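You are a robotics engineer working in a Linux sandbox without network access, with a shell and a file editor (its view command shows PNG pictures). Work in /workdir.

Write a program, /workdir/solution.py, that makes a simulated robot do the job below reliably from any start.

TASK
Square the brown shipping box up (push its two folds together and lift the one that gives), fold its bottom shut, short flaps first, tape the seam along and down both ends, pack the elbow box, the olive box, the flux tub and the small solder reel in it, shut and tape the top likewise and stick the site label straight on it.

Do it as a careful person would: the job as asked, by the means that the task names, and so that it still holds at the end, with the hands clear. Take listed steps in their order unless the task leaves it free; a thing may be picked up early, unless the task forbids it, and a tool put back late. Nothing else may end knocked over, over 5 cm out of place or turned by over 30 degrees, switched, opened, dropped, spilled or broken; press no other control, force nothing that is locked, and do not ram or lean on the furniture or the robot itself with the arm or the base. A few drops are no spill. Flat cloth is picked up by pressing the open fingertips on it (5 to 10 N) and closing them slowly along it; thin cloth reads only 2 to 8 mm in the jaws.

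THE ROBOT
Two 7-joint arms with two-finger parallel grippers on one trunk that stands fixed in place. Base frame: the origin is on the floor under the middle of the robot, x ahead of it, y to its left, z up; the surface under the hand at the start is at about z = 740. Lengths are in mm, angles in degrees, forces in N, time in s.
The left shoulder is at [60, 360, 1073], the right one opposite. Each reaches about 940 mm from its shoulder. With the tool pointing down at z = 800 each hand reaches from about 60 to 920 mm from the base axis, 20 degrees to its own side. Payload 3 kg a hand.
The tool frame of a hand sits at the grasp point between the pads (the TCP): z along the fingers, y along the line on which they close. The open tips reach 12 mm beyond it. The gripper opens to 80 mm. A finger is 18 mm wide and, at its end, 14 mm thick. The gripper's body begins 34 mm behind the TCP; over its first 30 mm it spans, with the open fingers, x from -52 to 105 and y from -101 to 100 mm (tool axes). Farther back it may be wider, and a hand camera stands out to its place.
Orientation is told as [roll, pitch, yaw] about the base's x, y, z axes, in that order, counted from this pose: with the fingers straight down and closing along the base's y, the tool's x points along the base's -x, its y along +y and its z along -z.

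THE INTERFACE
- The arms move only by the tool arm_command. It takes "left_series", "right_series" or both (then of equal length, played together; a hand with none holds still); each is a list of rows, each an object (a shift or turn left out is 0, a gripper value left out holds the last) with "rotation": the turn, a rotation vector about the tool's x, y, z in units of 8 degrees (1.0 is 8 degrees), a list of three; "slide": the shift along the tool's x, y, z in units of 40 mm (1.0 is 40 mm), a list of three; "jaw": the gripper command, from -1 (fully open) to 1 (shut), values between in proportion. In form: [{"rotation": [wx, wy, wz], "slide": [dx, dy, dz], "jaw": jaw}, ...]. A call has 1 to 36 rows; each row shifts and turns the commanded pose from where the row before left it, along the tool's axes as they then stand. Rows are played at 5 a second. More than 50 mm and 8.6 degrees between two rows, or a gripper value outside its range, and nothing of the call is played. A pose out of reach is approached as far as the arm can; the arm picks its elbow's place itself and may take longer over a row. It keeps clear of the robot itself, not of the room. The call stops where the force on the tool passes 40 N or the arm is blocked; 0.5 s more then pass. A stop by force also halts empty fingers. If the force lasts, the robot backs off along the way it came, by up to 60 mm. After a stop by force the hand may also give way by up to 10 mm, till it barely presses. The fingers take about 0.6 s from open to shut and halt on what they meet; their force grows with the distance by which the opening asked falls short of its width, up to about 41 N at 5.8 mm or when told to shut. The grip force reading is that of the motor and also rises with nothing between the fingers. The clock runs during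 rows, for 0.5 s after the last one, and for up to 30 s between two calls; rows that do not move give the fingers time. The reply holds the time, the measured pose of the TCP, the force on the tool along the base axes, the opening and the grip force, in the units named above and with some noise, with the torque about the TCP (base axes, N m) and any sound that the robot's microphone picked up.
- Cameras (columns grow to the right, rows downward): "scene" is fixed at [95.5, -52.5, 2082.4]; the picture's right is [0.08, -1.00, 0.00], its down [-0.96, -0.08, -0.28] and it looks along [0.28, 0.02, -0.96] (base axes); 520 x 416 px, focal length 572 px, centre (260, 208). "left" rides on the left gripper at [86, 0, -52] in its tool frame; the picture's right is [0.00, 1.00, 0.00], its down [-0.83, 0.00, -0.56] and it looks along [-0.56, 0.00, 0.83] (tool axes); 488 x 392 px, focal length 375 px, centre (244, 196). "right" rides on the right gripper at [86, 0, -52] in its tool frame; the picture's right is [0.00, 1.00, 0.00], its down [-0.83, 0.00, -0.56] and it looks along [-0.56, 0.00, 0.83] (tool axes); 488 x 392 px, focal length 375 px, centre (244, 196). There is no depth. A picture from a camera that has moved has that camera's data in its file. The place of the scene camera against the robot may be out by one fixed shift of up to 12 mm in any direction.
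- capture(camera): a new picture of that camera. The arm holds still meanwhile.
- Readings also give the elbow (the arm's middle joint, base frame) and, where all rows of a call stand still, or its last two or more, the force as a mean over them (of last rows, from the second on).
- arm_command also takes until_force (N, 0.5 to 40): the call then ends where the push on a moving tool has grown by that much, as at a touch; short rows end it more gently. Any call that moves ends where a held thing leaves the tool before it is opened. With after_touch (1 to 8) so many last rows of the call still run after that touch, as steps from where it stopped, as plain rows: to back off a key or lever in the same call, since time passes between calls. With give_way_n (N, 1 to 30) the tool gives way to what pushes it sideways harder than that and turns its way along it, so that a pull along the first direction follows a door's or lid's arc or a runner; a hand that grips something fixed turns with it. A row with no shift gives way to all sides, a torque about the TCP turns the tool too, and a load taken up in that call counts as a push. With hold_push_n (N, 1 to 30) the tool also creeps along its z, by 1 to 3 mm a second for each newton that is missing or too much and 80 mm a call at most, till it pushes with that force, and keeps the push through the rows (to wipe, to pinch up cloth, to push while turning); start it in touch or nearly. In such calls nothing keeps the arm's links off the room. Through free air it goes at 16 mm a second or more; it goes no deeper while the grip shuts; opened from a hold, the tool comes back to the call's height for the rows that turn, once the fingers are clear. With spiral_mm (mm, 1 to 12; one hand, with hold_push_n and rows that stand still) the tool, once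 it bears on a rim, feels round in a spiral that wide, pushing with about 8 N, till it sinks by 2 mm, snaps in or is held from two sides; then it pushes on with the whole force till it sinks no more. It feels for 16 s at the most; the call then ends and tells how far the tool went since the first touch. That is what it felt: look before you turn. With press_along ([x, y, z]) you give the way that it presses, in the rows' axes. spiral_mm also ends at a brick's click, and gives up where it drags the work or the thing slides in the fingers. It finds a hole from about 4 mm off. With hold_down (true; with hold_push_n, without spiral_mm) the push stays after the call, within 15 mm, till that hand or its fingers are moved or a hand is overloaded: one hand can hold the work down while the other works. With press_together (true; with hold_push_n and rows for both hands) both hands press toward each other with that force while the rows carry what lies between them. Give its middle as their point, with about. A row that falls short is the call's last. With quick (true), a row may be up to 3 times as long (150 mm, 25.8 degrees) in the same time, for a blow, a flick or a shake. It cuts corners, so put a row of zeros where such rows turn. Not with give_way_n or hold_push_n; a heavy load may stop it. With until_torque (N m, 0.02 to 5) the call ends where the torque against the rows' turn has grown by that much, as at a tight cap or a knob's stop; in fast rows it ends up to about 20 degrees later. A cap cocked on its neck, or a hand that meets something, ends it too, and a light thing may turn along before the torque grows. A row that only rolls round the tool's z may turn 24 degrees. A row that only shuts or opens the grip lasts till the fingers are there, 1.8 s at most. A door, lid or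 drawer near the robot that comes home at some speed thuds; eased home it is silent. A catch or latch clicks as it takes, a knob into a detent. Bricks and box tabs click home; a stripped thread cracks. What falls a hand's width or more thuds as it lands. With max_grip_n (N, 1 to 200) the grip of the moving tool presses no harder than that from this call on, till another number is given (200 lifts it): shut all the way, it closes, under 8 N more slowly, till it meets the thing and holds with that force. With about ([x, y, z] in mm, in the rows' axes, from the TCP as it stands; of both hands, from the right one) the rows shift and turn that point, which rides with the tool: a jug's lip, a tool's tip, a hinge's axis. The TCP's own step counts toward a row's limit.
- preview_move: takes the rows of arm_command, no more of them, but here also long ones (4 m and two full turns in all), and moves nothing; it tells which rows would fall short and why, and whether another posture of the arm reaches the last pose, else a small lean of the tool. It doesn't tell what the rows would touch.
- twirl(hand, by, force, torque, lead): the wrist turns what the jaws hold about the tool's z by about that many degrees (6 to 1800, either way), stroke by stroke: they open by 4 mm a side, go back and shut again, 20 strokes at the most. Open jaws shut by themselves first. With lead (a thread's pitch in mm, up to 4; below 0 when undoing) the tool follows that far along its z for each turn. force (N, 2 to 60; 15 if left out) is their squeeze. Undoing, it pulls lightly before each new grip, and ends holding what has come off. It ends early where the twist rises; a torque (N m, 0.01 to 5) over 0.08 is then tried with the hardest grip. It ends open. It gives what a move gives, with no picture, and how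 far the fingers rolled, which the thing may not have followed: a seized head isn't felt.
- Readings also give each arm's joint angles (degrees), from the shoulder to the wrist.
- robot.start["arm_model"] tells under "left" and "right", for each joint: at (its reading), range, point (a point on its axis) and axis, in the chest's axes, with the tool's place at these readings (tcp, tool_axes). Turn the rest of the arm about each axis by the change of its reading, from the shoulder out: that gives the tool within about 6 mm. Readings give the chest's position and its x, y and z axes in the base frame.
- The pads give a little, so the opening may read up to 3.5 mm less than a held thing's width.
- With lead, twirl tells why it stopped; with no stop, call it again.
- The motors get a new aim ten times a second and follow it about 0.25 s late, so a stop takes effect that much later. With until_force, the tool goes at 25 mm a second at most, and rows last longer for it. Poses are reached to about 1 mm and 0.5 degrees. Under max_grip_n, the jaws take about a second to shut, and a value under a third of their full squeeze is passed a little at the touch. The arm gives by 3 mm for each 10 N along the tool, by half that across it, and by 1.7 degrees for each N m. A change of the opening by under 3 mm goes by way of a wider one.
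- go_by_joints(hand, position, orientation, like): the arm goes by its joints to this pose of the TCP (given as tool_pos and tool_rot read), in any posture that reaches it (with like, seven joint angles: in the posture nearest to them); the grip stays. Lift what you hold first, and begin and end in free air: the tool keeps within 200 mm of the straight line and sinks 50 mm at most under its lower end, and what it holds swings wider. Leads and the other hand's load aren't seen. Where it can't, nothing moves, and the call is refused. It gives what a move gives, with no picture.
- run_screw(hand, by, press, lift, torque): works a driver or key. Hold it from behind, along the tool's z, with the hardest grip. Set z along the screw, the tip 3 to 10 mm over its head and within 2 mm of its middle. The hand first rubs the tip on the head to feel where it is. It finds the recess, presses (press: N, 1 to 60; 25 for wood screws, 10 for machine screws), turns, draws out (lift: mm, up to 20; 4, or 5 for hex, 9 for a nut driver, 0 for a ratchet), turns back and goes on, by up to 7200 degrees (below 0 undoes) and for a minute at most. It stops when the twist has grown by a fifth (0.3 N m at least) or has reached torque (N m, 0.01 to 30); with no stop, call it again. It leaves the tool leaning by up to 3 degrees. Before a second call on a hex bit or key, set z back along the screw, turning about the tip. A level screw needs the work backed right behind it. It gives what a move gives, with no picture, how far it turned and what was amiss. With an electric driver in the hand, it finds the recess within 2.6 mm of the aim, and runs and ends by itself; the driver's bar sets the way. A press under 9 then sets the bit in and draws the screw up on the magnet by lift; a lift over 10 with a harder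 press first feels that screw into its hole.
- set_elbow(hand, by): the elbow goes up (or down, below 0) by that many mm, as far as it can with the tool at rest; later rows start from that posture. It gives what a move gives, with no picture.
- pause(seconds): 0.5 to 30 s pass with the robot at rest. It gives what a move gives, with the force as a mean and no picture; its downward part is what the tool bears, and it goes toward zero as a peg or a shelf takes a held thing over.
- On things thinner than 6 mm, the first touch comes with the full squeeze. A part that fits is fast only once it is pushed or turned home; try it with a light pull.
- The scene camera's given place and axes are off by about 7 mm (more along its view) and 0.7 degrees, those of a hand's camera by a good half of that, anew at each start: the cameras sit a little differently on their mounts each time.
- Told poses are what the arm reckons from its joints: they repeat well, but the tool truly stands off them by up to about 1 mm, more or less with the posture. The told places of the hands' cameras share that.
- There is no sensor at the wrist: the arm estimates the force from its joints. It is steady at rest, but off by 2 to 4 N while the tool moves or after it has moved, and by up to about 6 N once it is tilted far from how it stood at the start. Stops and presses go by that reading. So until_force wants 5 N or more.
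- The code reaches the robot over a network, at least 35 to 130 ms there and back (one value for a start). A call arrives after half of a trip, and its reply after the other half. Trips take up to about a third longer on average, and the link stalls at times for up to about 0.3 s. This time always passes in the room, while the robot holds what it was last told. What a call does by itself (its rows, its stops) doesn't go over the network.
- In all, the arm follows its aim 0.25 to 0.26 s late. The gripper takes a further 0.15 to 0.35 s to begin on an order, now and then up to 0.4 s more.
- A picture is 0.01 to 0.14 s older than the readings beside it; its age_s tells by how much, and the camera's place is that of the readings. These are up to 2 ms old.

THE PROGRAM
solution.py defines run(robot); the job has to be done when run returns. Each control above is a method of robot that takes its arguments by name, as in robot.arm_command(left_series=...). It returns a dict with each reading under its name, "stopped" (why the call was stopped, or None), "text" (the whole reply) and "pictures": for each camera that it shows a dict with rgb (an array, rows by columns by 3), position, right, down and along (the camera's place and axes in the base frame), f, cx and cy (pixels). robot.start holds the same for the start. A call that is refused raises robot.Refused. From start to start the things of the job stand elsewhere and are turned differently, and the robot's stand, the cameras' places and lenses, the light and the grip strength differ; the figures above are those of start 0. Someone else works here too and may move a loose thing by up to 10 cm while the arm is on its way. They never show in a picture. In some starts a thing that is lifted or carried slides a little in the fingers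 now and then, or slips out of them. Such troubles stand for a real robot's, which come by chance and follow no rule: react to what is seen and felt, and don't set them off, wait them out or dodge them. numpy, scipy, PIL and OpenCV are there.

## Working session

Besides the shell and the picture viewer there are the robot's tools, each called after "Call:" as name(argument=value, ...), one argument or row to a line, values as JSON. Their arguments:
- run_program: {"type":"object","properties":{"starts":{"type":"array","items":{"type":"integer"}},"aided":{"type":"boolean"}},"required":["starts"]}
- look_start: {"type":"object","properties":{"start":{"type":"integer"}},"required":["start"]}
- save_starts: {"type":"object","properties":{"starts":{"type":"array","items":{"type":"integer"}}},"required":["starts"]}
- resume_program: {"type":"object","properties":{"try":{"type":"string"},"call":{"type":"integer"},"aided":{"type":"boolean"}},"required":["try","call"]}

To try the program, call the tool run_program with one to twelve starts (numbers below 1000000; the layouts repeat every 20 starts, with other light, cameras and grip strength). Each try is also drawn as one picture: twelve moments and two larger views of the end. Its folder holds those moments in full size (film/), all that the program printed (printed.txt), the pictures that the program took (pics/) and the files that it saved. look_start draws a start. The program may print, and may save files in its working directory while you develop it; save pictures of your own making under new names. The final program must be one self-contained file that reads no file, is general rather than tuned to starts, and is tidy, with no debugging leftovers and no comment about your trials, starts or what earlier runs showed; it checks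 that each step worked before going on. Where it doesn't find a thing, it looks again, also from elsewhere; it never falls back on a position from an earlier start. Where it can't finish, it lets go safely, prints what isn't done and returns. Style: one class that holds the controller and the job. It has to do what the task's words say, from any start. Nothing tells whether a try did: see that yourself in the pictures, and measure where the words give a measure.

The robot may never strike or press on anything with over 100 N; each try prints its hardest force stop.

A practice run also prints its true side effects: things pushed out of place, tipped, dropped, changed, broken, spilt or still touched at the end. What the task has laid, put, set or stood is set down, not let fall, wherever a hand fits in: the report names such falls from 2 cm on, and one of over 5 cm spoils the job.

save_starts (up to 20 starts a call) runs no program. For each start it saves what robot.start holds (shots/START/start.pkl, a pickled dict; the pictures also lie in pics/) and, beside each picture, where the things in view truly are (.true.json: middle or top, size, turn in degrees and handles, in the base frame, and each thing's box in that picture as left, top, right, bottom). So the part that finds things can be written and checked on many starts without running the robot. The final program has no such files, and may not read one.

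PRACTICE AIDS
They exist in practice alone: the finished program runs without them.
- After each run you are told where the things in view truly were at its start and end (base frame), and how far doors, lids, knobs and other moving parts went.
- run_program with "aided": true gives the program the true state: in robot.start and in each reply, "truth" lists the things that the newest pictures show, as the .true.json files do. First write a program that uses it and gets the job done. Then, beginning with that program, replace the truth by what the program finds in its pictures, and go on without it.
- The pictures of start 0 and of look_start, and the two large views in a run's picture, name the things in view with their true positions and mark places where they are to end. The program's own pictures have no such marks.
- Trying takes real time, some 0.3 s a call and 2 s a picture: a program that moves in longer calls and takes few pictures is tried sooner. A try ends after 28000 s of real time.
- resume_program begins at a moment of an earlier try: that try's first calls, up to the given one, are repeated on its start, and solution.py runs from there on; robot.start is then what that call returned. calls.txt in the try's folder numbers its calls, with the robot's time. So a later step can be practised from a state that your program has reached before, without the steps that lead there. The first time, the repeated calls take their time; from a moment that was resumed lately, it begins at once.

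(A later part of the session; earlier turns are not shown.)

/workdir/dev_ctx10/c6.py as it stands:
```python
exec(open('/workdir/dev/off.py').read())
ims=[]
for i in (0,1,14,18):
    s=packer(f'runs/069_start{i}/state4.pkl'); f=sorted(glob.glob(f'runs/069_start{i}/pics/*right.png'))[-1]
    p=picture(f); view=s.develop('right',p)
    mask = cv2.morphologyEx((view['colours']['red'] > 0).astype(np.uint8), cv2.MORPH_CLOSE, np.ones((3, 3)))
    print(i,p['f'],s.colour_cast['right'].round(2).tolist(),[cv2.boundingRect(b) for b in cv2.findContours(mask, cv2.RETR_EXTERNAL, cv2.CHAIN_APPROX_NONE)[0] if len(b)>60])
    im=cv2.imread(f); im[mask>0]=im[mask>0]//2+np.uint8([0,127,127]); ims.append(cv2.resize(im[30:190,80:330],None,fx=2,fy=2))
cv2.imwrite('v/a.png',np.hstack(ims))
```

```bash
cd /workdir && cat dev/p3.py
```

```text
    # ---------------------------------------------------------------- taping

    def on_gun_handle(self, tipped, lift=0, reach=GUN_REACH):
        """The right hand on the handle of the gun, which is tipped up on its roller by an angle.

        The hand starts upright and leans to meet the gun, with which it is in line from GUN_IN_LINE on.
        """
        axes = turned(UP, self.gun[2])
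        nose = vec(GUN_ROLLER[0] + ROLLER_RADIUS, GUN_GRIP[1], 0)
        grip = nose + turned((0, 1, 0), tipped) @ vec(-reach - ROLLER_RADIUS, 0, GUN_LEVEL - TABLE)
        lean = np.interp(tipped, (0, GUN_IN_LINE, 90), (0, 90 - GUN_IN_LINE, 0))
        return (vec(self.gun[0], self.gun[1], TABLE + lift) + axes @ grip,
                axes @ turned((0, 1, 0), -lean) @ turned(UP, 180) @ FINGERS_DOWN)

    def holds_gun(self):
        return 17 < self.opening('right') < 38

    def grip_gun(self, squeeze):
        self.grip('right', 0, squeeze)
        if not 17 < self.opening('right') < 27:
            self.grip('right', 60)
            raise Trouble('the tape gun was missed')

    def carry_gun(self, goal):
        """Moves the lying gun to another place, just clear of the table."""
        def above(place, lift, ahead=0):
            axes = turned(UP, place[2])
            spot = axes @ vec(ahead - 65, GUN_GRIP[1], GUN_LEVEL + lift)
            return vec(place[0], place[1], 0) + spot, axes @ FINGERS_DOWN

        self.travel(right=above(self.gun, 70, 50), height=1000, gap=60)
        self.move(right=[above(self.gun, 40), above(self.gun, 0)], step=10)
        self.grip_gun(200)
        self.move(right=[above(self.gun, 4), above(goal, 4), above(goal, 0)], step=10)
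        self.gun = goal
        self.grip('right', 60)
        self.move(right=[above(goal, 40), above(goal, 70, 50)], step=25)
        self.find_gun()

    def gun_lies_well(self, place, margin=0):
        """Whether a place for the gun suits the arm that picks it up and leaves room for the work on the box."""
        grip = outline(np.array([GUN_GRIP]), place)[0]
        return (math.dist(grip, SHOULDER['right']) > NEAREST_GRIP + margin and -35 < place[2] < 12
                and all(depth_in(self.elbow_room, point) < -margin for point in outline(GUN_OUTLINE, place)))

    def ready_gun(self):
        """Finds the gun and, unless it lies well, carries it to the nearest free place that does."""
        self.find_gun()
        if self.gun_home is None:
            self.gun_home = self.gun
        if self.gun_lies_well(self.gun):
            return
        covered = outline(GUN_OUTLINE, self.gun)

        def cost(place):
            points = [(x, y, TABLE) for x, y in outline(GUN_OUTLINE, place) if depth_in(covered, (x, y)) < -30]
            table = self.sample(self.view['colours']['table'], np.reshape(points, (-1, 3)))
            return math.hypot(*(place - self.gun_home)[:2] * (2, 1)) + 40 * np.sum(table < 0)

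        places = [vec(self.gun_home[0] + dx, self.gun_home[1] + dy, np.clip(self.gun_home[2], -25, 5))
                  for dx in (-20, 0, 20, 40) for dy in range(0, -200, -10)]
        places = [place for place in places if self.gun_lies_well(place, 10)]
        if not places:
            raise Trouble('there is no room for the tape gun')
        self.carry_gun(min(places, key=cost))

    def take_gun(self):
        """Tips the gun up in a loose grip till it is in line with the fingers, grips it hard and measures it."""
        self.ready_gun()
        self.reach('right', self.on_gun_handle(0, 260, GUN_REACH - 70), ELBOW_WIDE)
        self.move(right=[self.on_gun_handle(0, 70, GUN_REACH - 70)], gap=60)
        if not self.still_there('right', LYING_GUN, self.gun):
            raise Trouble('the tape gun has been moved')
        self.move(right=[self.on_gun_handle(0)], step=20)
        self.grip_gun(15)
        self.move(right=[self.on_gun_handle(angle) for angle in np.linspace(0, GUN_IN_LINE, 15)], pressing=True)
        self.grip('right', 0)
        self.roller_in_tool, self.release = vec(0, 0, GUN_REACH), self.put_gun_back
        upright = shifted(self.on_gun_handle(90), -110 * box_frame(self.gun, 0)[2])
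        self.move(right=[self.on_gun_handle(GUN_IN_LINE, 15), shifted(upright, UP * 12)], step=25)
        if self.attempt(right=[shifted(upright, -UP * 20)], step=2, until_force=6):
            raise Trouble('the tape gun did not touch the table')
        reach = self.pose('right')[0][2] - TABLE - ROLLER_RADIUS
        self.move(right=[shifted(upright, UP * 60)], step=20)
        self.sight_gun(reach)

    def sight_gun(self, reach=None):
        """Measures by the red core of its roll how the gun sits in the fingers.

        The first time, its reach from the fingers to the roller's axis has to be given.
        """
        view = self.look('right')
        position, axes = self.pose('right')
        self.handle_width = self.opening('right')
        mask = cv2.morphologyEx((view['colours']['red'] > 0).astype(np.uint8), cv2.MORPH_CLOSE, np.ones((3, 3)))
        for border in cv2.findContours(mask, cv2.RETR_EXTERNAL, cv2.CHAIN_APPROX_NONE)[0]:
            left, top, width, height = cv2.boundingRect(border)
            if 95 < width < 190 and 20 < height < 110 and 60 < left < 190 and top > 0:
                break
        else:
            raise Trouble('the tape gun sits askew in the fingers')
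        middle, size, _ = cv2.fitEllipse(border)
        eye = (view['position'] - position) @ axes
        ray = view['axes'] @ np.append(middle - view['middle'], view['focal']) @ axes / max(size)
        core_to_roller = vec(*GUN_ROLLER) - GUN_CORE
        if reach is not None:
            self.core_size = (reach - core_to_roller[0] - eye[2]) / ray[2]
        core = eye + ray * self.core_size
        core[1] = GUN_GRIP[1] - GUN_CORE[1]
        self.gun_in_tool = turned((0, 1, 0), math.degrees(math.atan2(core[0] - GUN_CORE[2], core[2]))) @ GUN_HANGING
        self.roller_in_tool = core + self.gun_in_tool @ core_to_roller

    def put_gun_back(self):
        """Stands the gun on its roller where it came from and lays it down in a loose grip."""
        if not self.holds_gun():
            return
        reach = self.roller_in_tool[2]
        self.travel(right=self.on_gun_handle(GUN_IN_LINE, 25, reach), height=1100)
        self.attempt(right=[self.on_gun_handle(GUN_IN_LINE, -3, reach)], step=4, until_force=6)
        self.grip('right', 0, 15)
        self.move(right=[self.on_gun_handle(angle, 0, reach) for angle in np.linspace(GUN_IN_LINE - 3, 0, 18)])
        self.grip('right', 60)
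        self.release = None
        self.move(right=[self.on_gun_handle(0, 70, reach - 70)], step=25)

    def on_roller(self, top, along, height, lean=0, across=0):
        """The right hand that puts the axis of the gun's roller at a place by the box's top."""
        middle, u, v = box_frame(self.box, top)
        nose, back = u * sind(lean) - UP * cosd(lean), -u * cosd(lean) - UP * sind(lean)
        axes = np.column_stack([nose, back, np.cross(nose, back)]) @ self.gun_in_tool.T
        return touching(middle + u * along + UP * height + v * across, axes, self.roller_in_tool)

    def on_seam(self, top, height, back=0):
        """The open left hand with a finger on each long flap, leaning away from where the tape starts."""
        middle, u, v = box_frame(self.box, top + height)
        along = (u * cosd(125) + v * sind(125)) * sind(47) - UP * cosd(47)
        return touching(middle + u * (40 - back / 3) - v * back, tool_axes(along, UP), (-9, 0, 12))

    def on_left_end(self, top, height):
        """The open left hand on the top at its left end, a finger on each side of the tape."""
        middle, u, _ = box_frame(self.box, top + height)
        return touching(middle - u * 85, tool_axes(u * sind(30) - UP * cosd(30), -u), (9, 0, 12))

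    def roll(self, top, *places, **options):
        self.move(right=[self.on_roller(top, *place) for place in places], **options)

    def roller_lift(self):
        """How far the arm has given way upwards at the roller."""
        (position, axes), (aim, aimed_axes) = self.pose('right'), self.aim['right']
        return (position - aim + (axes - aimed_axes) @ self.roller_in_tool)[2]

    def prised(self):
        """The angle by which the gun has tilted in the fingers, as told by how far it has prised them open."""
        return max(self.opening('right') - self.handle_width, 0) / GAP_PER_DEGREE

    def roller_place(self, top, side):
        """Where the roller truly is, along the seam and in height, while it bears on the wall at one side."""
        middle, u, v = box_frame(self.box, top)
        position, axes = self.pose('right')
        tilt = abs(side) * PADS_GIVE + self.prised()
        roller = position + turned(v, -side * tilt) @ axes @ self.roller_in_tool - middle
        return roller @ u, roller[2]

    def bear_on_wall(self, top, side, height, push):
        """Goes to a height on an end wall while pushing so much deeper.

        The fingers cannot hold much against the gun's long lever. On the left wall the hand leans to make up
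        for what they yield; on the right wall the gun lies level, and a weak grip jabs it so that its mass helps.
        """
        middle, u, v = box_frame(self.box, top)
        along, now = self.roller_place(top, side)
        position, axes = self.aim['right']
        nose, roller = axes @ self.gun_in_tool[:, 0], middle + u * along + UP * now
        lean = END_LEAN if side > 0 else max(3, self.prised() - 6)
        turn = turned(v, math.degrees(math.atan2(nose @ u, -nose[2])) - lean)
        goal = roller + turn @ (position - roller) + UP * (height - now) - side * push * u, turn @ axes
        if side > 0 and (self.readings['right_finger_force'] < WEAK_GRIP or self.prised() > 2):
            self.move(right=[shifted(goal, u * out) for out in (18, 18, 18, -6, 0)], pressing=True)
        else:
            self.move(right=[goal], step=4, pressing=True)

    def stick_on_wall(self, top, side, height, push, rips):
        """Pushes the roller deeper step by step, till the tape has been heard more than so many times."""
        unloaded = self.force('right')
        self.bear_on_wall(top, side, height, push)
        while (self.rips <= rips and self.prised() < MOST_PRISED and abs(self.force('right') - unloaded)[1] < 9
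               and side * self.roller_place(top, side)[0] > ROLLER_ON_WALL - 15):
            self.bear_on_wall(top, side, height, push)

    def jab_left_wall(self, top, height):
        """Strikes the roller on the left wall till the tape is heard; each blow lets the gun slide down a little."""
        rips = self.rips
        for _ in range(3):
            self.roll(top, *((depth - ROLLER_ON_WALL, height, 3) for depth in (-11, -11, -11, 38, 8)),
                      step=100, pressing=True, quick=True)
            self.roller_in_tool[2] += JAB_SLIDE
            if self.rips > rips:
                break

    def sight_seam(self, top):
        """Corrects the place of the box by its seam, which shows as a dark line in one picture with the gun."""
        self.sight_gun()
        middle, u, v = box_frame(self.box, top - 1)
        pivot = middle - u * 66

        def darkness(line):
            across, turn = line
            points = pivot + v * across + np.outer(np.arange(-45, 46, 3), turned(UP, turn) @ u)
            on, *beside = (self.sample(self.view['brightness'], points + v * aside) for aside in (0, -3, 3))
            return np.clip(np.min(beside, 0) - on, -0.3, 0.3).mean()

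        lines = [(across, turn) for across in np.arange(-24, 24, 0.5) for turn in np.arange(-6, 6, 0.5)]
        across, turn = max(lines, key=darkness)
        if darkness((across, turn)) > 0.03:
            self.box = np.append((pivot + v * across + turned(UP, turn) @ u * 66)[:2], self.box[2] + turn)

    def start_tape(self, top):
        """Presses the tape on the left wall and rolls it up onto the top, while the left hand holds the flaps shut."""
        wall, rips = -ROLLER_ON_WALL, self.rips
        self.roll(top, (wall - 15, 0, 3), (wall - 10, -TAIL, 3), step=25)
        feeble = self.readings['right_finger_force'] < FEEBLE_GRIP
        if feeble:
            self.jab_left_wall(top, -TAIL)
        else:
            self.roll(top, (wall + 8, -TAIL, 3), step=4, pressing=True)
            self.stick_on_wall(top, -1, -TAIL, 6, rips)
        if self.rips == rips:
            raise Trouble('the tape does not stick')
        if feeble:
            self.roll(top, (wall + 8, -10, 3), step=8, pressing=True)
            self.jab_left_wall(top, -10)
        else:
            self.bear_on_wall(top, -1, -28, 5)
            self.stick_on_wall(top, -1, -6, 4, self.rips)
        wall = max(wall, self.roller_place(top, -1)[0])
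        self.roll(top, (wall + 4, -5), (wall + 4, 30), step=8, pressing=True)
        landing = wall + 30 + GUN_REACH * sind(self.prised())
        self.roll(top, (landing, 30), (landing, 24), step=8, pressing=True)
        for height in range(21, 0, -3):
            self.roll(top, (landing, height), step=3, pressing=True)
            if self.roller_lift() > 3:
                break
        else:
            raise Trouble('the tape gun did not get onto the top')
        self.roller_in_tool[2] += self.roller_place(top, 0)[1] - ROLLER_RADIUS - 0.5

    def tape_seam(self, top):
        """Rolls along the seam with the handle about above the roller, so that the push does not tilt the gun."""
        self.roll(top, (-60, 8, -5), (0, 7.5, -10), (60, 7, -15), step=10, pressing=True)
        behind = 60 - self.roller_place(top, -1)[0]
        self.roll(top, (102 + behind, 6, -18), step=10, pressing=True)

    def end_tape(self, top):
        """Rolls the tape over the right edge and down the wall, and cuts it by raising the gun's handle."""
        wall = ROLLER_ON_WALL
        self.roll(top, (HALF_U + 6, 7, -18), (wall + 6, 11, -18), step=4, pressing=True)
        self.roll(top, (wall + 10, 10, -40), (wall + 10, 2, END_LEAN), step=10, turn=4)
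        self.bear_on_wall(top, 1, -12, 2)
        self.stick_on_wall(top, 1, -28, 3, self.rips)
        self.stick_on_wall(top, 1, -TAIL - 2, 2, self.rips)
        wall = self.roller_place(top, 1)[0]
        self.roll(top, (wall - 8, -TAIL, -41), step=6, turn=3, pressing=True)
        self.roll(top, (wall + 65, -TAIL, -37), step=10, pressing=True)

    def run_tape(self, top):
        """Rolls the tape up the left wall, along the seam and down the right wall, and cuts it there."""
        ready = self.on_roller(top, 350, 110, 0, 25)
        self.move(right=[(np.append((self.pose('right')[0][:2] + ready[0][:2]) / 2, 1230), self.aim['right'][1]), ready])
        self.travel(left=self.on_seam(top, 70, 110), height=top + 130, gap=80)
        self.swing('left', self.on_seam(top, 70, 110), like=ELBOW_BACK)
        self.move([self.on_seam(top, 45, 110)])
        self.release = lambda: self.break_off_taping(top)
        self.roll(top, (220, 85, -20, 25), (-ROLLER_ON_WALL - 25, 85, -20, 25), (-ROLLER_ON_WALL - 25, 40))
        self.move([self.on_seam(top, 70, 60), self.on_seam(top, 70)], step=30)
        self.move([self.on_seam(top, 20), self.on_seam(top, -8)], step=10)
        self.sight_seam(top)
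        self.start_tape(top)
        self.move([self.on_seam(top, 25), self.on_seam(top, 25, 110)], step=20)
        self.tape_seam(top)
        self.move([self.on_seam(top, 60, 150), shifted(self.on_left_end(top, 60), vec(-100, 60, 0)),
                   self.on_left_end(top, 30), self.on_left_end(top, 10)])
        self.move([self.on_left_end(top, -5.5)], step=2)
        self.end_tape(top)
        self.roll(top, (ROLLER_ON_WALL + 120, 20, -20))
        self.release = self.put_gun_back
        self.move([self.on_left_end(top, 40)], step=20)
        self.go_home('left')

    def break_off_taping(self, top):
        """Takes the gun off the box while that is still held, then the left hand, and puts the gun back."""
        side = np.sign(self.roller_place(top, 0)[0])
        _, u, v = box_frame(self.box, top)
        if self.roller_place(top, 0)[1] < 5:
            self.withdraw(8, right=u * side * (30 + GUN_REACH * sind(self.prised()) * (side < 0)))
        self.withdraw(right=UP * max(40 - self.roller_place(top, 0)[1], 0))
        if self.pose('left')[0][2] < top + 50:
            self.withdraw(left=UP * (top + 80 - self.pose('left')[0][2]))
            self.withdraw(left=-v * 110 - u * 40)
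        along = self.roller_place(top, 0)[0]
        self.attempt(right=[self.on_roller(top, min(along, 220), 95, -20, 25), self.on_roller(top, 220, 95, -20, 25),
                            self.on_roller(top, 300, 95, -10)])
        self.release = self.put_gun_back
        self.put_gun_back()

    def tape_holds(self, top):
        """Looks from both ends whether the tape runs along the whole seam and down both walls."""
        middle, u, v = box_frame(self.box, top)
        seam = [middle + u * along for along in range(-105, 106, 15)]
        along_seam, down_walls = [], []
        self.go_home('right')
        for hand, side in zip(HANDS, (-1, 1)):
            axes = tool_axes(-UP * cosd(12) - side * u * sind(12), side * u)
            self.travel(**{hand: touching(middle + side * u * 300 + UP * 200, axes, CAMERA_IN_TOOL)}, gap=80)
            view = self.look(hand)
            points = np.array(seam + [middle + side * u * HALF_U - UP * depth for depth in (12, 22, 32)])
            on, *beside = (self.sample(view['warmth'], points + v * across) for across in (0, -55, 55))
            taped = on - np.mean(beside, 0) > 0.25
            along_seam.append(taped[:len(seam)])
            down_walls.append(taped[len(seam):])
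        self.go_home()
        return np.any(along_seam, 0).all() and np.all(down_walls)

    def tape(self, top, folded, shut):
        if self.find_box(folded, shut) and self.tape_holds(top):
            return
        self.take_gun()
        self.run_tape(top)
        self.put_gun_back()
        self.expect_box(shut, folded)
        if not self.tape_holds(top):
            raise Trouble('the tape does not run the whole way')

    def tape_bottom(self):
        self.tape(TOP_INVERTED, carton(2, (88, 52), (0, 0)), carton(2, (90, 90), (0, 0)))

    def tape_top(self):
        self.tape(TOP_UPRIGHT, carton(0, (90, 90), (88, 52)), carton(0, (90, 90), (90, 90)))

    def return_gun(self):
        """Brings the gun back to its own place, if it had to be moved to be picked up."""
        self.find_gun()
        if math.dist(self.gun[:2], self.gun_home[:2]) > 28 or abs(wrap(self.gun[2] - self.gun_home[2])) > 15:
            self.carry_gun(self.gun_home)
        self.go_home()
```

```bash
cd /workdir && cat dev/p4.py dev/p5.py dev/p9.py dev/harness.py; cat t.sh
```

```text
    # ---------------------------------------------------------------- packing

    def spread_flaps(self):
        """Bends the long flaps outwards, to make way for the hand."""
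        self.find_box(carton(0, (90, 90), (0, 0)), carton(0, (90, 90), (0, SPREAD)))
        self.travel(*self.on_long_flaps(RIM_UPRIGHT, 10, 50, True), gap=0)
        self.move_both([self.on_long_flaps(RIM_UPRIGHT, angle, 0, True) for angle in (10, 0, -15, -30, -45)], step=15)
        self.pause(5)
        self.move_both([self.on_long_flaps(RIM_UPRIGHT, 0, 0, True), self.on_long_flaps(RIM_UPRIGHT, 0, 60, True)],
                       step=20)

    def grasp(self, name, offset):
        """The pose and opening for taking an item that leave the hand most room, and the width gripped."""
        length, width, height = ITEMS[name][:3]
        place = self.items[name]
        obstacles = self.obstacles(but=name)
        obstacles.append((outline(block([-120, 120], [-HALF_U, HALF_U], [0]), self.box), RIM_UPRIGHT + FLAP))
        options = []
        for turn in range(0, 360, 15 if length == width else 90 if length < 60 else 180):
            yaw = wrap(place[2] + turn + 90) - 90
            across = width if turn % 180 == 0 else length
            for depth in (21, 16, 12):
                top = vec(place[0], place[1], TRAY_FLOOR + height)
                pose = touching(top, turned(UP, yaw) @ FINGERS_DOWN, (offset, 0, 12 - depth))
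                room = self.clearance(pose, across + 20, obstacles)
                merit = min(room, 10) + depth / 3 - abs(yaw + 70) / 100 - 20 * (not -235 < yaw < 50)
                options.append((merit, len(options), pose, across))
        return max(options)[2:]

    @staticmethod
    def over_item(pose, lift):
        """The left hand above its grasp; close to the shoulder it leans outwards, which the elbow needs."""
        outwards = np.append(pose[0][:2] - SHOULDER['left'], 0)
        distance = np.linalg.norm(outwards)
        lean = np.clip((370 - distance) / 5, 0, 16) * min(lift / 50, 1)
        return pose[0] + UP * lift, turned(np.cross(UP, outwards / distance), lean) @ pose[1]

    def pick(self, name, offset):
        """Takes an item with its middle so far from the fingers' line, and returns the pose and the width gripped."""
        for _ in range(3):
            self.find_item(name)
            pose, width = self.grasp(name, offset)
            self.travel(left=self.over_item(pose, 110), height=1000, gap=80)
            if self.still_there('left', item_top(name), self.items[name]):
                break
        self.move([self.over_item(pose, 35)], step=25, gap=width + 20)
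        if not self.attempt([pose], step=5, until_force=8):
            raise Trouble(f'the fingers came down on the {name}')
        self.grip('left', 0, 30)
        if abs(self.opening('left') - width) > 6:
            self.grip('left', width + 20)
            raise Trouble(f'the {name} was missed')
        self.release = lambda: self.put_item_back(pose, width)
        self.move([self.over_item(pose, 50)], step=20)
        return pose, width

    def put_item_back(self, pose, width):
        if self.opening('left') > width - 10:
            self.travel(left=self.over_item(pose, 50), height=pose[0][2] + 205)
            self.attempt([shifted(pose, -UP * 3)], step=4, until_force=6)
            self.grip('left', width + 20)
            self.move([self.over_item(pose, 50)], step=20)

    def pack(self, name):
        if name not in self.items:
            return
        across, base = ITEMS[name][4:]
        self.go_home()
        self.find_box(carton(0, (90, 90), (0, SPREAD)))
        self.go_home('right')
        hand_across = across if base else np.clip(across, -26, 26)
        pose, width = self.pick(name, -abs(across - hand_across))
        level = TABLE + CARD + (ITEMS[base][2] if base else 0)
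        middle, _, v = box_frame(self.box, pose[0][2] + level - TRAY_FLOOR)
        goal = middle + v * hand_across, tool_axes(-UP, -v * np.sign(across))
        self.travel(left=shifted(goal, UP * (RIM_UPRIGHT + FLAP + 15 - level)), height=pose[0][2] + 205)
        self.raise_elbow('left', 1280)
        self.move([shifted(goal, UP * 25)], step=20)
        if self.attempt([shifted(goal, -UP * 10)], step=2, until_force=6):
            raise Trouble(f'the {name} found nothing to stand on')
        if self.pose('left')[0][2] > goal[0][2] + 18:
            raise Trouble(f'the {name} did not get down into the box')
        self.grip('left', width + 18)
        self.release = None
        del self.items[name]
        self.move([shifted(goal, UP * 60), shifted(goal, UP * (RIM_UPRIGHT + FLAP - level))], step=30)

    def fold_top(self):
        shapes = [carton(0, (90, 90), flaps) for flaps in ((0, SPREAD), (88, 0), (88, 52))]
        self.go_home()
        if self.find_box(*shapes) < 2:
            self.fold_flaps(RIM_UPRIGHT, SPREAD)
            self.expect_box(*shapes[::-1])

    # ---------------------------------------------------------------- labelling

    def on_label(self, back, up):
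        """The right hand, one finger above the other, at the end of the label that juts out of the feeder."""
        middle, u, v = box_frame(self.label, LABEL_LEVEL + up)
        return touching(middle + v * (17 - LABEL_LENGTH / 2 - back),
                        tool_axes(v * cosd(35) - UP * sind(35), -u), (0, 0, 12))

    def laying_label(self, slope, tilt, free_length, back=0, up=0):
        """The right hand with the label, which slopes down to where its far end belongs on the near flap."""
        middle, u, v = box_frame(self.box, TOP_UPRIGHT + 2 + up)
        far_end = middle + v * LABEL_ACROSS + u * (LABEL_LENGTH / 2 + 5 - back)
        return touching(far_end + free_length * (UP * sind(slope) - u * cosd(slope)),
                        tool_axes(u * cosd(tilt) - UP * sind(tilt), v), (0, 0, 12))

    def stick_label(self):
        """Peels the label off the feeder and lays it on the near flap, far end first."""
        self.go_home()
        self.find_box(carton(0, (90, 90), (90, 90)))
        self.go_home('right')
        self.find_label()
        self.travel(left=(vec(*HOME['left']) + (-50, 180, 0), FINGERS_DOWN))
        self.travel(right=(vec(520, -100, 1100), FINGERS_DOWN), gap=30)
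        self.swing('right', (vec(520, -50, 1080), self.on_label(0, 0)[1]), like=REACHING_AHEAD)
        self.move(right=[self.on_label(40, 150), self.on_label(40, 30)], step=30)
        self.move(right=[self.on_label(25, 2), self.on_label(0, 2), self.on_label(-2, 11)], step=8)
        self.grip('right', 0)
        self.move(right=[self.on_label(0, 30), self.on_label(5, 60), self.on_label(20, 110)], step=5)
        self.travel(right=self.laying_label(44, 35, 97, up=25), height=980)
        arc = ((44, 35, 97), (36, 40, 96), (28, 45, 95), (20, 50, 95), (13, 54, 94), (8, 56, 93))
        self.move(right=[self.laying_label(*stage) for stage in arc], step=3, turn=2)
        self.move(right=[self.laying_label(*arc[-1], -4, 4)], step=4, gap=12)
        self.pause(0.5)
        self.move(right=[self.laying_label(*arc[-1], *away) for away in ((10, 8), (25, 15), (45, 40))], step=4)
        self.press_label(self.check_label())

    def check_label(self):
        middle, _, v = box_frame(self.box, TOP_UPRIGHT)
        expected = middle + v * LABEL_ACROSS
        self.travel(right=self.viewpoint('right', expected, 330), gap=42)
        place, match = self.fit(self.look('right'), label_sheet(TOP_UPRIGHT), (*expected[:2], self.box[2] + 90))
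        if match < 0.5:
            raise Trouble('the label is not on the box')
        return place - (0, 0, 90)

    def press_label(self, place):
        """Presses the label down with both fingertips, spot by spot."""
        middle, u, v = box_frame(place, TOP_UPRIGHT + 12)
        axes = tool_axes(-UP, -v)
        self.travel(right=(middle + UP * 12, axes), gap=42)
        self.attempt(right=[(middle - UP * 8, axes)], step=2, until_force=6)
        middle[2] = self.pose('right')[0][2]
        for across in (0, -24, 24):
            spots = [middle + v * across + u * along for along in (21, 7, -7, -21)]
            self.move(right=[(middle + UP * 6, axes)] + [(spot + UP * height, axes) for spot in spots
                                                         for height in (6, 3, 1, -1, -3, -5, -5, -5, 6, 6)], step=25)
        self.move(right=[shifted(self.aim['right'], UP * 60)])
        self.check_label()

    # ---------------------------------------------------------------- the job

    def steps(self):
        return [('find the things', self.survey),
                ('square the box up', self.square_up),
                ('turn its bottom up', lambda: self.quarter_turn(1, self.work_place)),
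                ('fold its bottom shut', self.fold_bottom),
                ('tape its bottom', self.tape_bottom),
                ('turn it on its side', lambda: self.quarter_turn(2, self.lying_place)),
                ('turn it upright', lambda: self.quarter_turn(3, self.work_place)),
                ('spread its flaps', self.spread_flaps),
                *((f'pack the {name}', lambda name=name: self.pack(name)) for name in ITEMS),
                ('fold its top shut', self.fold_top),
                ('tape its top', self.tape_top),
                ('stick the label on', self.stick_label),
                ('return the tape gun', self.return_gun)]

    def succeeds(self, action):
        try:
            action()
        except (Trouble, self.robot.Refused) as trouble:
            print(f'Trouble: {trouble}')
            return False
        return True

    def persist(self, step):
        """Does a step, and after trouble lets go and begins it again, which starts with a new look."""
        for _ in range(ATTEMPTS):
            if self.succeeds(step):
                return True
            if not (self.succeeds(self.let_go) or self.succeeds(self.let_go)):
                break
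        return False

    def work(self):
        steps = self.steps()
        for number, (_, step) in enumerate(steps):
            if not self.persist(step):
                print('Not done:', ', '.join(name for name, _ in steps[number:]))
                return
        print('The box is packed, taped and labelled.')


def run(robot):
    Packer(robot).work()

# ======== development harness ========
import pickle, base64, sys, traceback
np.set_printoptions(suppress=True, precision=1, linewidth=200)
class Counted:
    def __init__(s, r): s.r = r; s.n = 0; s.start = r.start; s.Refused = r.Refused
    def __getattr__(s, k):
        def f(**kw):
            s.n += 1; return getattr(s.r, k)(**kw)
        return f
class Dev(Packer):
    truth = {}
    def heard(self): return ' '.join(line for line in self.readings['text'].splitlines() if line.startswith('heard'))
    def where(s): return [f'{f.name}:{f.lineno}' for f in traceback.extract_stack() if f.name not in ('where', 'roll', 'attempt', 'move', 'move_both', 'note', 'log')][-1]
    def log(s, *a): print(f'[{s.robot.n} {s.where()}]', *a)
    def note(s, reply):
        super().note(reply)
        for l in reply['text'].splitlines():
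            if (l.startswith('heard') and 'rip' not in l) or 'leant' in l or 'out of reach' in l: s.log(l[:260])
        if reply.get('stopped'): s.log('STOP', reply['stopped'].replace('the force on the tool changed by as much as was asked; the commanded pose now l', 'touch#').split('#')[0][:110], s.pose('left')[0], s.pose('right')[0])
        for h in HANDS:
            q = np.array(reply.get(h + '_joint angles', [0, 0, 0, 90, 0, 90, 0]))
            m = np.minimum(q - vec(-164, -99, -164, 6, -164, -33, -209), vec(164, 99, 164, 174, 164, 179, 119) - q).min()
            if m < 8 and np.abs(q - getattr(s, 'q' + h, 0)).max() > 8: s.log('LIMIT', h, q); setattr(s, 'q' + h, q)
        if 'out of reach' in reply['text'] or VERBOSE > 1: s.log(*[vec(*reply[h + k]).round().astype(int) for h in HANDS for k in ('_tool_pos', '_joint angles', '_elbow')])
        return reply
    def attempt(s, *a, **k):
        r = super().attempt(*a, **k)
        if k.get('pressing') and VERBOSE and 'tape' not in s.where() and 'wall' not in s.where(): s.log('F', s.force('left'), s.force('right'), s.opening('left'), s.opening('right'))
        return r
    def swing(s, h, *a, **k):
        q = vec(*s.readings[h + '_joint angles']); super().swing(h, *a, **k); s.log('swing', h, q.round(), vec(*s.readings[h + '_joint angles']).round())
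    def capture(s, hand):
        r = s.robot.capture(camera=hand); s.truth = {t['name'].replace('brown shipping ', ''): t for t in r.get('truth') or []}
        return r['pictures'][hand]
    def find(s, name, *a, **k):
        p = super().find(name, *a, **k); T = s.truth
        ang = ' '.join(''.join(w[0] for w in k.split()[1:]) + '=%.0f' % v['now'] for k, v in sorted(T.items()) if 'now' in v and abs(v['now']) > 0.6) if name == 'box' else ''
        t = T.get({'box': 'box inside', 'label': 'site label', 'tape gun': 'red tape gun'}.get(name, name), {})
        print(f'[{s.robot.n}] found', name, *p, *(['true', t.get('top', t.get('centre')), t.get('yaw'), ang] if t else [])); return p
    def sight_gun(s, reach=None):
        super().sight_gun(reach); s.log('gun reach', reach and round(reach, 1), s.roller_in_tool, 'grip', s.readings['right_finger_force'])
    def sight_seam(s, top):
        b = s.box; super().sight_seam(top); s.log('seam', s.box - b, 'true', s.truth.get('box inside', {}).get('top'), s.box)
    def align_camera(s, h, *a):
        super().align_camera(h, *a); s.log('aligned', h, np.degrees(s.sight_error[h]).round(2))
    def still_there(s, hand, shape, place):
        r = super().still_there(hand, shape, place); t, c = s.agreement(s.view, shape, place); p = s.fit(s.view, shape, place)[0]
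        s.log('still' if r else 'MOVED', 'match %.2f gain %.2f' % (t / max(c, 1), (s.agreement(s.view, shape, p)[0] - t) / max(c, 1)), p - place)
        return r
    def succeeds(s, action):
        try: action()
        except (Trouble, s.robot.Refused) as e:
            print('TROUBLE', f'[{s.robot.n}]', str(e)[:110], *[f'{f.name}:{f.lineno}' for f in traceback.extract_tb(e.__traceback__) if f.name not in ('<lambda>', 'move', 'move_both', 'attempt', 'roll')][1:]); return False
        return True
    def check_label(s):
        r = super().check_label(); s.log('label', r, s.box, s.truth.get('site label')); return r
    def roll(s, top, *places, **k):
        super().roll(top, *places, **k)
        position, axes = s.pose('right'); m, u, v = box_frame(s.box, top); q = position + axes @ s.roller_in_tool - m
        s.log('roller', vec(*places[-1]), vec(q @ u, q[2], q @ v), s.opening('right'), s.force('right'), s.force('left'), s.heard()[7:])
    def bear_on_wall(s, top, side, *a):
        r = super().bear_on_wall(top, side, *a); s.log('   wall', a, vec(*s.roller_place(top, side)), 'pry %.1f' % s.prised(), s.force('right'), s.heard()[7:]); return r
    def work(s):
        steps = s.steps(); first = 0
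        if STATE:
            first, s.robot.n, state = pickle.loads(base64.b64decode(STATE)); s.__dict__.update(state); s.release = None
        for i, (name, step) in list(enumerate(steps + [('end', None)]))[first:]:
            state = {k: v for k, v in s.__dict__.items() if k not in ('robot', 'readings', 'truth', 'view')}
            pickle.dump((i, s.robot.n, state), open(f'state{i}.pkl', 'wb'))
            if step is None or i > LAST: print('DONE'); break
            print(f'== {i} {name} (call {s.robot.n})')
            if not s.persist(step): print('GAVE UP', name); return
            if i == 0: print('box', s.box, 'gun', s.gun, 'label', s.label, 'work', s.work_place, 'mount', *s.mount_error.values())
import builtins
LOG = open('log.txt', 'w')
def print(*a):
    builtins.print(*a, file=LOG, flush=True)
    if str(a[0]).startswith(('TROUBLE', 'DONE', 'GAVE')): builtins.print(*a)
def run(robot):
    Dev(Counted(robot)).work()
#!/bin/bash
# tail of the newest log, filtered
cd /workdir; grep -E "${1:-.}" $(ls -d runs/* | tail -1)/log.txt | cut -c1-${2:-170}
```

```bash
cd /workdir && head -30 runs/108_start148/log.txt | cut -c1-200; ls runs/108_start148 runs/108_start148/pics | head -60; grep -n "label" runs/108_start147/log.txt | cut -c1-250; cat mont.py
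```

```text
== 0 find the things (call 0)
[8] found tape gun [ 477.  -482.8  -26.4] 0
[12 align_camera:1432] aligned right [-0.   0.2]
[14 travel:314] left hand out of reach, approached as far as the arm can: row 11 (row 11: the arm is stretched; short by 18.0 mm and 1.0 degrees)
[14 travel:314] [ 699   92 1136] [ 20  51   8  29  -4 115   5] [ 335  249 1210] [ 450 -500 1149] [ -5 -27 -13 134  -6  73 -14] [ -12 -372 1391]
[15 travel:320] left hand out of reach, approached as far as the arm can: row 2 (row 2: the arm is stretched; short by 12.0 mm and 1.0 degrees)
[15 travel:320] [ 698   92 1136] [ 20  50   8  30  -5 115   5] [ 334  249 1211] [ 450 -500 1149] [ -5 -27 -13 134  -6  73 -14] [ -12 -372 1391]
[18 travel:314] left hand out of reach, approached as far as the arm can: row 2 (row 2: the arm is stretched; short by 11.0 mm and 1.0 degrees)
[18 travel:314] [ 698   92 1136] [ 20  50   8  30  -5 115   5] [ 334  249 1211] [ 450 -500 1149] [ -5 -27 -13 134  -6  73 -14] [ -12 -372 1391]
[19 travel:320] left hand out of reach, approached as far as the arm can: row 2 (row 2: the arm is stretched; short by 11.0 mm and 1.0 degrees)
[19 travel:320] [ 698   91 1137] [ 20  51   8  29  -5 115   5] [ 335  248 1209] [ 450 -500 1149] [ -5 -27 -13 134  -6  73 -14] [ -12 -372 1391]
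[22 travel:314] left hand out of reach, approached as far as the arm can: row 5 (row 5: the arm is stretched; short by 9.0 mm and 1.0 degrees)
[22 travel:314] [ 693   69 1128] [ 22  53   8  26  -5 116   3] [ 336  235 1196] [ 450 -500 1149] [ -5 -27 -13 134  -6  73 -14] [ -12 -372 1391]
[23 travel:320] left hand out of reach, approached as far as the arm can: row 4 (row 4: the arm is stretched; short by 5.0 mm and 1.0 degrees)
[23 travel:320] [ 691   61 1124] [ 23  53   6  27  -4 115   2] [ 333  233 1199] [ 450 -500 1149] [ -5 -27 -13 134  -6  73 -14] [ -12 -372 1391]
[26 travel:314] left hand out of reach, approached as far as the arm can: row 2 (row 2: the arm is stretched; short by 20.0 mm and 0.0 degrees)
[26 travel:314] [ 692   62 1123] [ 24  51   4  31  -3 113   2] [ 330  235 1208] [ 450 -500 1149] [ -5 -27 -13 134  -6  73 -14] [ -12 -372 1391]
[27 travel:320] left hand out of reach, approached as far as the arm can: row 2 (row 2: the arm is stretched; short by 19.0 mm and 0.0 degrees)
[27 travel:320] [ 693   62 1124] [ 24  53   3  26  -2 115   2] [ 334  232 1195] [ 450 -500 1149] [ -5 -27 -13 134  -6  73 -14] [ -12 -372 1391]
[30 travel:314] left hand out of reach, approached as far as the arm can: row 2 (row 2: the arm is stretched; short by 11.0 mm and 1.0 degrees)
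[30 travel:314] [ 693   63 1123] [ 24  53   3  26  -2 115   1] [ 335  232 1195] [ 450 -500 1149] [ -5 -27 -13 134  -6  73 -14] [ -12 -372 1391]
[31 travel:320] left hand out of reach, approached as far as the arm can: row 2 (row 2: the arm is stretched; short by 11.0 mm and 1.0 degrees)
[31 travel:320] [ 693   64 1122] [ 24  54   3  25  -2 115   1] [ 336  232 1192] [ 450 -500 1149] [ -5 -27 -13 134  -6  73 -14] [ -12 -372 1391]
[34 travel:314] left hand out of reach, approached as far as the arm can: row 2 (row 2: the arm is stretched; short by 16.0 mm and 1.0 degrees)
[34 travel:314] [ 693   64 1123] [ 24  54   3  25  -2 115   1] [ 336  232 1192] [ 450 -500 1149] [ -5 -27 -13 134  -6  73 -14] [ -12 -372 1391]
[35 travel:320] left hand out of reach, approached as far as the arm can: row 2 (row 2: the arm is stretched; short by 16.0 mm and 1.0 degrees)
[35 travel:320] [ 694   63 1122] [ 24  54   3  26  -2 115   1] [ 335  232 1194] [ 450 -500 1149] [ -5 -27 -13 134  -6  73 -14] [ -12 -372 1391]
[40 travel:314] left hand out of reach, approached as far as the arm can: row 3 (row 3: the arm is stretched; short by 37.0 mm and 1.0 degrees)
[40 travel:314] [ 657   56 1182] [ 27  47   0  29  -1 119   0] [ 315  230 1230] [ 450 -500 1149] [ -5 -27 -13 134  -6  73 -14] [ -12 -372 1391]
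[41 travel:320] left hand out of reach, approached as far as the arm can: row 2 (row 2: the arm is stretched; short by 30.0 mm and 1.0 degrees)
runs/108_start148:
calls.txt
film
film.png
log.txt
pics
printed.txt
solution.py
state0.pkl
state1.pkl
state10.pkl
state11.pkl
state12.pkl
state13.pkl
state14.pkl
state15.pkl
state16.pkl
state2.pkl
state3.pkl
state4.pkl
state5.pkl
state6.pkl
state7.pkl
state8.pkl
state9.pkl

runs/108_start148/pics:
000_left.json
000_left.png
000_right.json
000_right.png
000_scene.json
000_scene.png
002_left.json
002_left.png
003_right.json
003_right.png
006_left.json
006_left.png
007_right.json
007_right.png
009_right.json
009_right.png
012_right.json
012_right.png
014_right.json
014_right.png
020_left.json
020_left.png
025_left.json
025_left.png
029_left.json
029_left.png
034_left.json
034_left.png
038_left.json
038_left.png
043_left.json
043_left.png
045_left.json
4:[15] found label [637.8  87.1  28.3] 0
6:box [ 498.7 -235.7   25.8] gun [ 498.9 -559.5   13. ] label [637.8  87.1  28.3] work [ 490. -160.    0.] mount [ -3.3   5.2 -11.6] [1.8 0.7 5.2]
143:== 14 stick the label on (call 345)
145:[351] found label [638.1  87.8  29.2] 0
147:[365 check_label:1443] label [ 449.2 -156.6   -1.5] [ 489.8 -156.3   -1.1] None
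148:[367 press_label:1332] STOP stopped in row 8 (right hand): touch [ 398.6  478.5 1149.3] [ 449.9 -157.   857.6]
149:[376 check_label:1443] label [ 449.  -156.6   -1.5] [ 489.8 -156.3   -1.1] None
import sys
from PIL import Image
# mont.py out cols scale files...
out, cols, sc = sys.argv[1], int(sys.argv[2]), float(sys.argv[3]); fs = sys.argv[4:]
ims = [Image.open(f).convert('RGB') for f in fs]
w = int(max(i.width for i in ims) * sc); h = int(max(i.height for i in ims) * sc)
W = Image.new('RGB', (w * cols, h * ((len(ims) + cols - 1) // cols)))
import os
for k, i in enumerate(ims):
    i = i.resize((int(i.width * sc), int(i.height * sc)), Image.LANCZOS)
    if os.environ.get('ROT'): i = i.rotate(180)
    W.paste(i, (k % cols * w, k // cols * h))
W.save(out)
```

```bash
cd /workdir && for d in runs/108_*; do echo $d $(grep "check_label" $d/log.txt | tail -1 | cut -c1-120); done; grep -nE "^box|TROUBLE|found label" runs/108_start148/log.txt | cut -c1-200; python3 mont.py v/a.png 3 0.7 runs/108_start148/pics/002_left.png runs/108_start148/pics/006_left.png runs/108_start148/pics/020_left.png runs/108_start148/pics/000_scene.png runs/108_start148/pics/000_left.png runs/108_start148/pics/025_left.png
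```

```text
runs/108_start141 [374 check_label:1443] label [ 478.5 -167.6 -0.2] [ 519.6 -156.4 -0.9] None
runs/108_start144 [382 check_label:1443] label [ 478.5 -155.7 -0.7] [ 518.1 -159.2 -0.5] None
runs/108_start145 [364 check_label:1443] label [ 447.6 -204.3 0.9] [ 489.2 -198.5 -0.1] None
runs/108_start146 [366 check_label:1443] label [ 448.9 -156.9 -0.2] [ 491.8 -157.8 -0.7] None
runs/108_start147 [376 check_label:1443] label [ 449. -156.6 -1.5] [ 489.8 -156.3 -1.1] None
runs/108_start148 [424 check_label:1443] label [ 445.7 -153. -0.9] [ 488.6 -155.1 -0.6] None
runs/108_start149 [377 check_label:1443] label [ 442.9 -154.8 -0.9] [ 486.3 -156. -0.6] None
runs/108_start151 [377 check_label:1443] label [ 443.1 -166.2 -0.1] [ 485.9 -157.3 -0.6] None
runs/108_start152 [368 check_label:1443] label [ 446.4 -158.3 0.4] [ 487.7 -157.9 -0.1] None
runs/108_start153 [359 check_label:1443] label [ 455.6 -163.7 0.7] [ 498.3 -160.8 0.3] None
runs/108_start156 [370 check_label:1443] label [ 447.3 -170.4 -0.1] [ 489.6 -159.2 -0.6] None
runs/108_start157 [373 check_label:1443] label [ 444. -158.2 -1.6] [ 487.1 -157.2 -0.9] None
40:TROUBLE [51] the label was not found survey:629 align_cameras:592 find_label:569 find:1423 find:542
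45:[75] found label [626.9 162.1 -13.7] 0
47:box [ 494.4 -196.7   10. ] gun [ 479.1 -481.7  -25.7] label [626.9 162.1 -13.7] work [ 490. -160.    0.] mount [-0.5 -2.1  6.4] [-0.9 -1.7  0.3]
174:[399] found label [627.3 161.9 -13.7] 0
```

View /workdir/v/a.png

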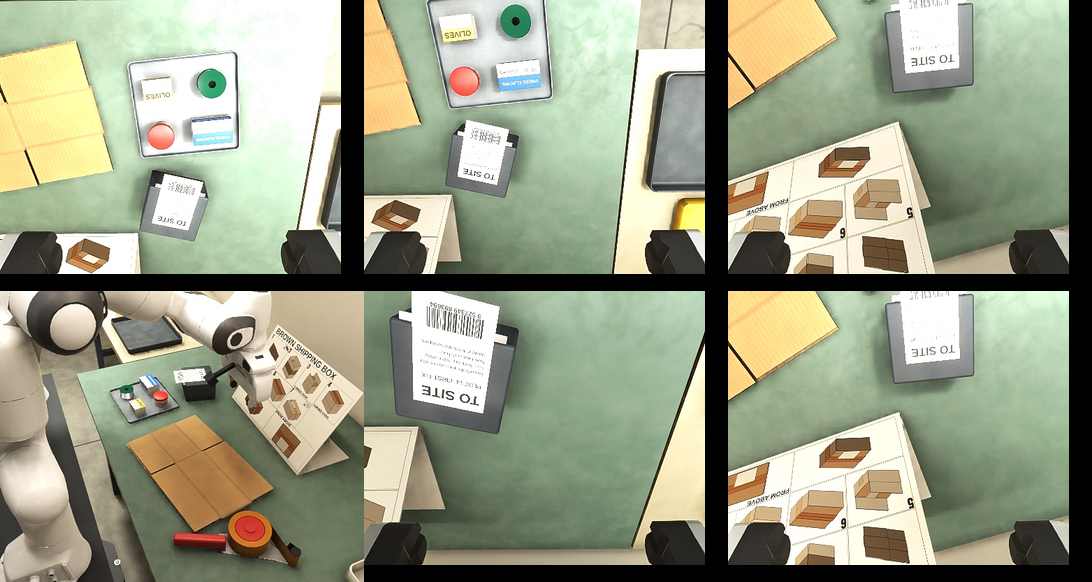

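```bash
cd /workdir && cat dev/off.py dev/c6.py; ls dev
```

```text
# offline helpers: load saved pictures as views
import sys, json, pickle, numpy as np, cv2, glob, os
os.chdir('/workdir')
src=''.join(open(f).read() for f in sorted(glob.glob('dev/p[1-9].py')))
exec(src)
np.set_printoptions(suppress=True, precision=1, linewidth=200)
def packer(state=None):
    s=Packer.__new__(Packer); s.mount_error={h:np.zeros(3) for h in HANDS}; s.sight_error={h:np.zeros(2) for h in HANDS}; s.colour_cast={h:np.zeros(2) for h in HANDS}
    if state: s.__dict__.update(pickle.load(open(state,'rb'))[2])
    return s
def picture(f):
    j=json.load(open(f[:-4]+'.json')); j=j.get('camera',j) if isinstance(j.get('camera'),dict) else j
    j['rgb']=cv2.imread(f)[...,::-1].copy(); return j
def draw(s,f,view,shape,origin,axes,im=None):
    im=cv2.imread(f) if im is None else im
    for c,ps in shape.items():
        for p in ps:
            cv2.polylines(im,[cv2.convexHull(np.round(s.pixels(view,p@axes.T+origin)*16).astype(np.int32))],True,(255,255,0),1,cv2.LINE_AA,4)
    return im
exec(open('dev/c2.py').read().split("if __name__")[0])
tiles=[]; M=[]; E=[]
for tag,lay,s,fs in sets():
    t=TR[lay]['site label']; c=vec(*t['centre']); true=vec(c[0],c[1],t['yaw']+90)
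    for f in fs:
        if int(f[-12:-9])>70: continue
        p=picture(f); view=s.develop('left',p); px=s.pixels(view,c); d=np.linalg.norm(view['position']-c); m=375*75/d
        if not(m<px[0]<488-m and m<px[1]<290): continue
        place=s.spot(view,LABEL_ON_FEEDER,range(-40,41,10)); ok=place is not None and math.dist(place[:2],c[:2])<14
        q,match=s.fit(view,LABEL_ON_FEEDER,true); M.append(match)
        if ok: E.append(place-true)
        if not ok or match<0.66:
            g=np.stack(np.meshgrid(np.arange(-90,90,1.5),np.arange(-90,90,1.5)),-1).reshape(-1,2)
            px=s.pixels(view,c+np.column_stack([g,np.zeros(len(g))])@turned(UP,true[2]).T).reshape(120,120,2).astype(np.float32)
            R=lambda a: cv2.remap(a,px[...,0],px[...,1],cv2.INTER_LINEAR)
            im=np.vstack([R(p['rgb'][...,::-1].copy()),np.dstack([((R(view['colours'][k])+1)*127).astype(np.uint8) for k in ('dark','white','white')])])
            cv2.putText(im,f'{tag} {f[-12:-9]} {d:.0f} {match:.2f}'+'+'*ok,(0,10),0,0.35,(0,0,255)); tiles.append(im)
print(len(tiles),len(M),np.percentile(M,[0,5,25,50,75]).round(2).tolist(),np.mean(E,0),np.std(E,0)); tiles=tiles[:36] or [np.zeros((240,120,3),np.uint8)]; tiles+=[tiles[0]*0]*(-len(tiles)%12)
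cv2.imwrite('v/m.png',np.vstack([np.hstack(tiles[i:i+12]) for i in range(0,len(tiles),12)]))
base.py
c1.py
c2.py
c2.sh
c3.py
c4.py
c5.py
c6.py
c7.py
caps.py
col.py
col2.py
e1.py
ed.py
g20.py
harness.py
ik.py
k1.py
k10.py
k11.py
k12.py
k13.py
k14.py
k15.py
k16.py
k17.py
k18.py
k19.py
k2.py
k20.py
k21.py
k22.py
k3.py
k4.py
k5.py
k6.py
k6b.py
k7.py
k9.py
kin.py
lay.py
layouts.py
off.py
ortho.py
p1.py
p2.py
p3.py
p4.py
p5.py
p9.py
stats.sh
t1.py
t2.py
tp.py
v20.py
v21.py
x.py
```

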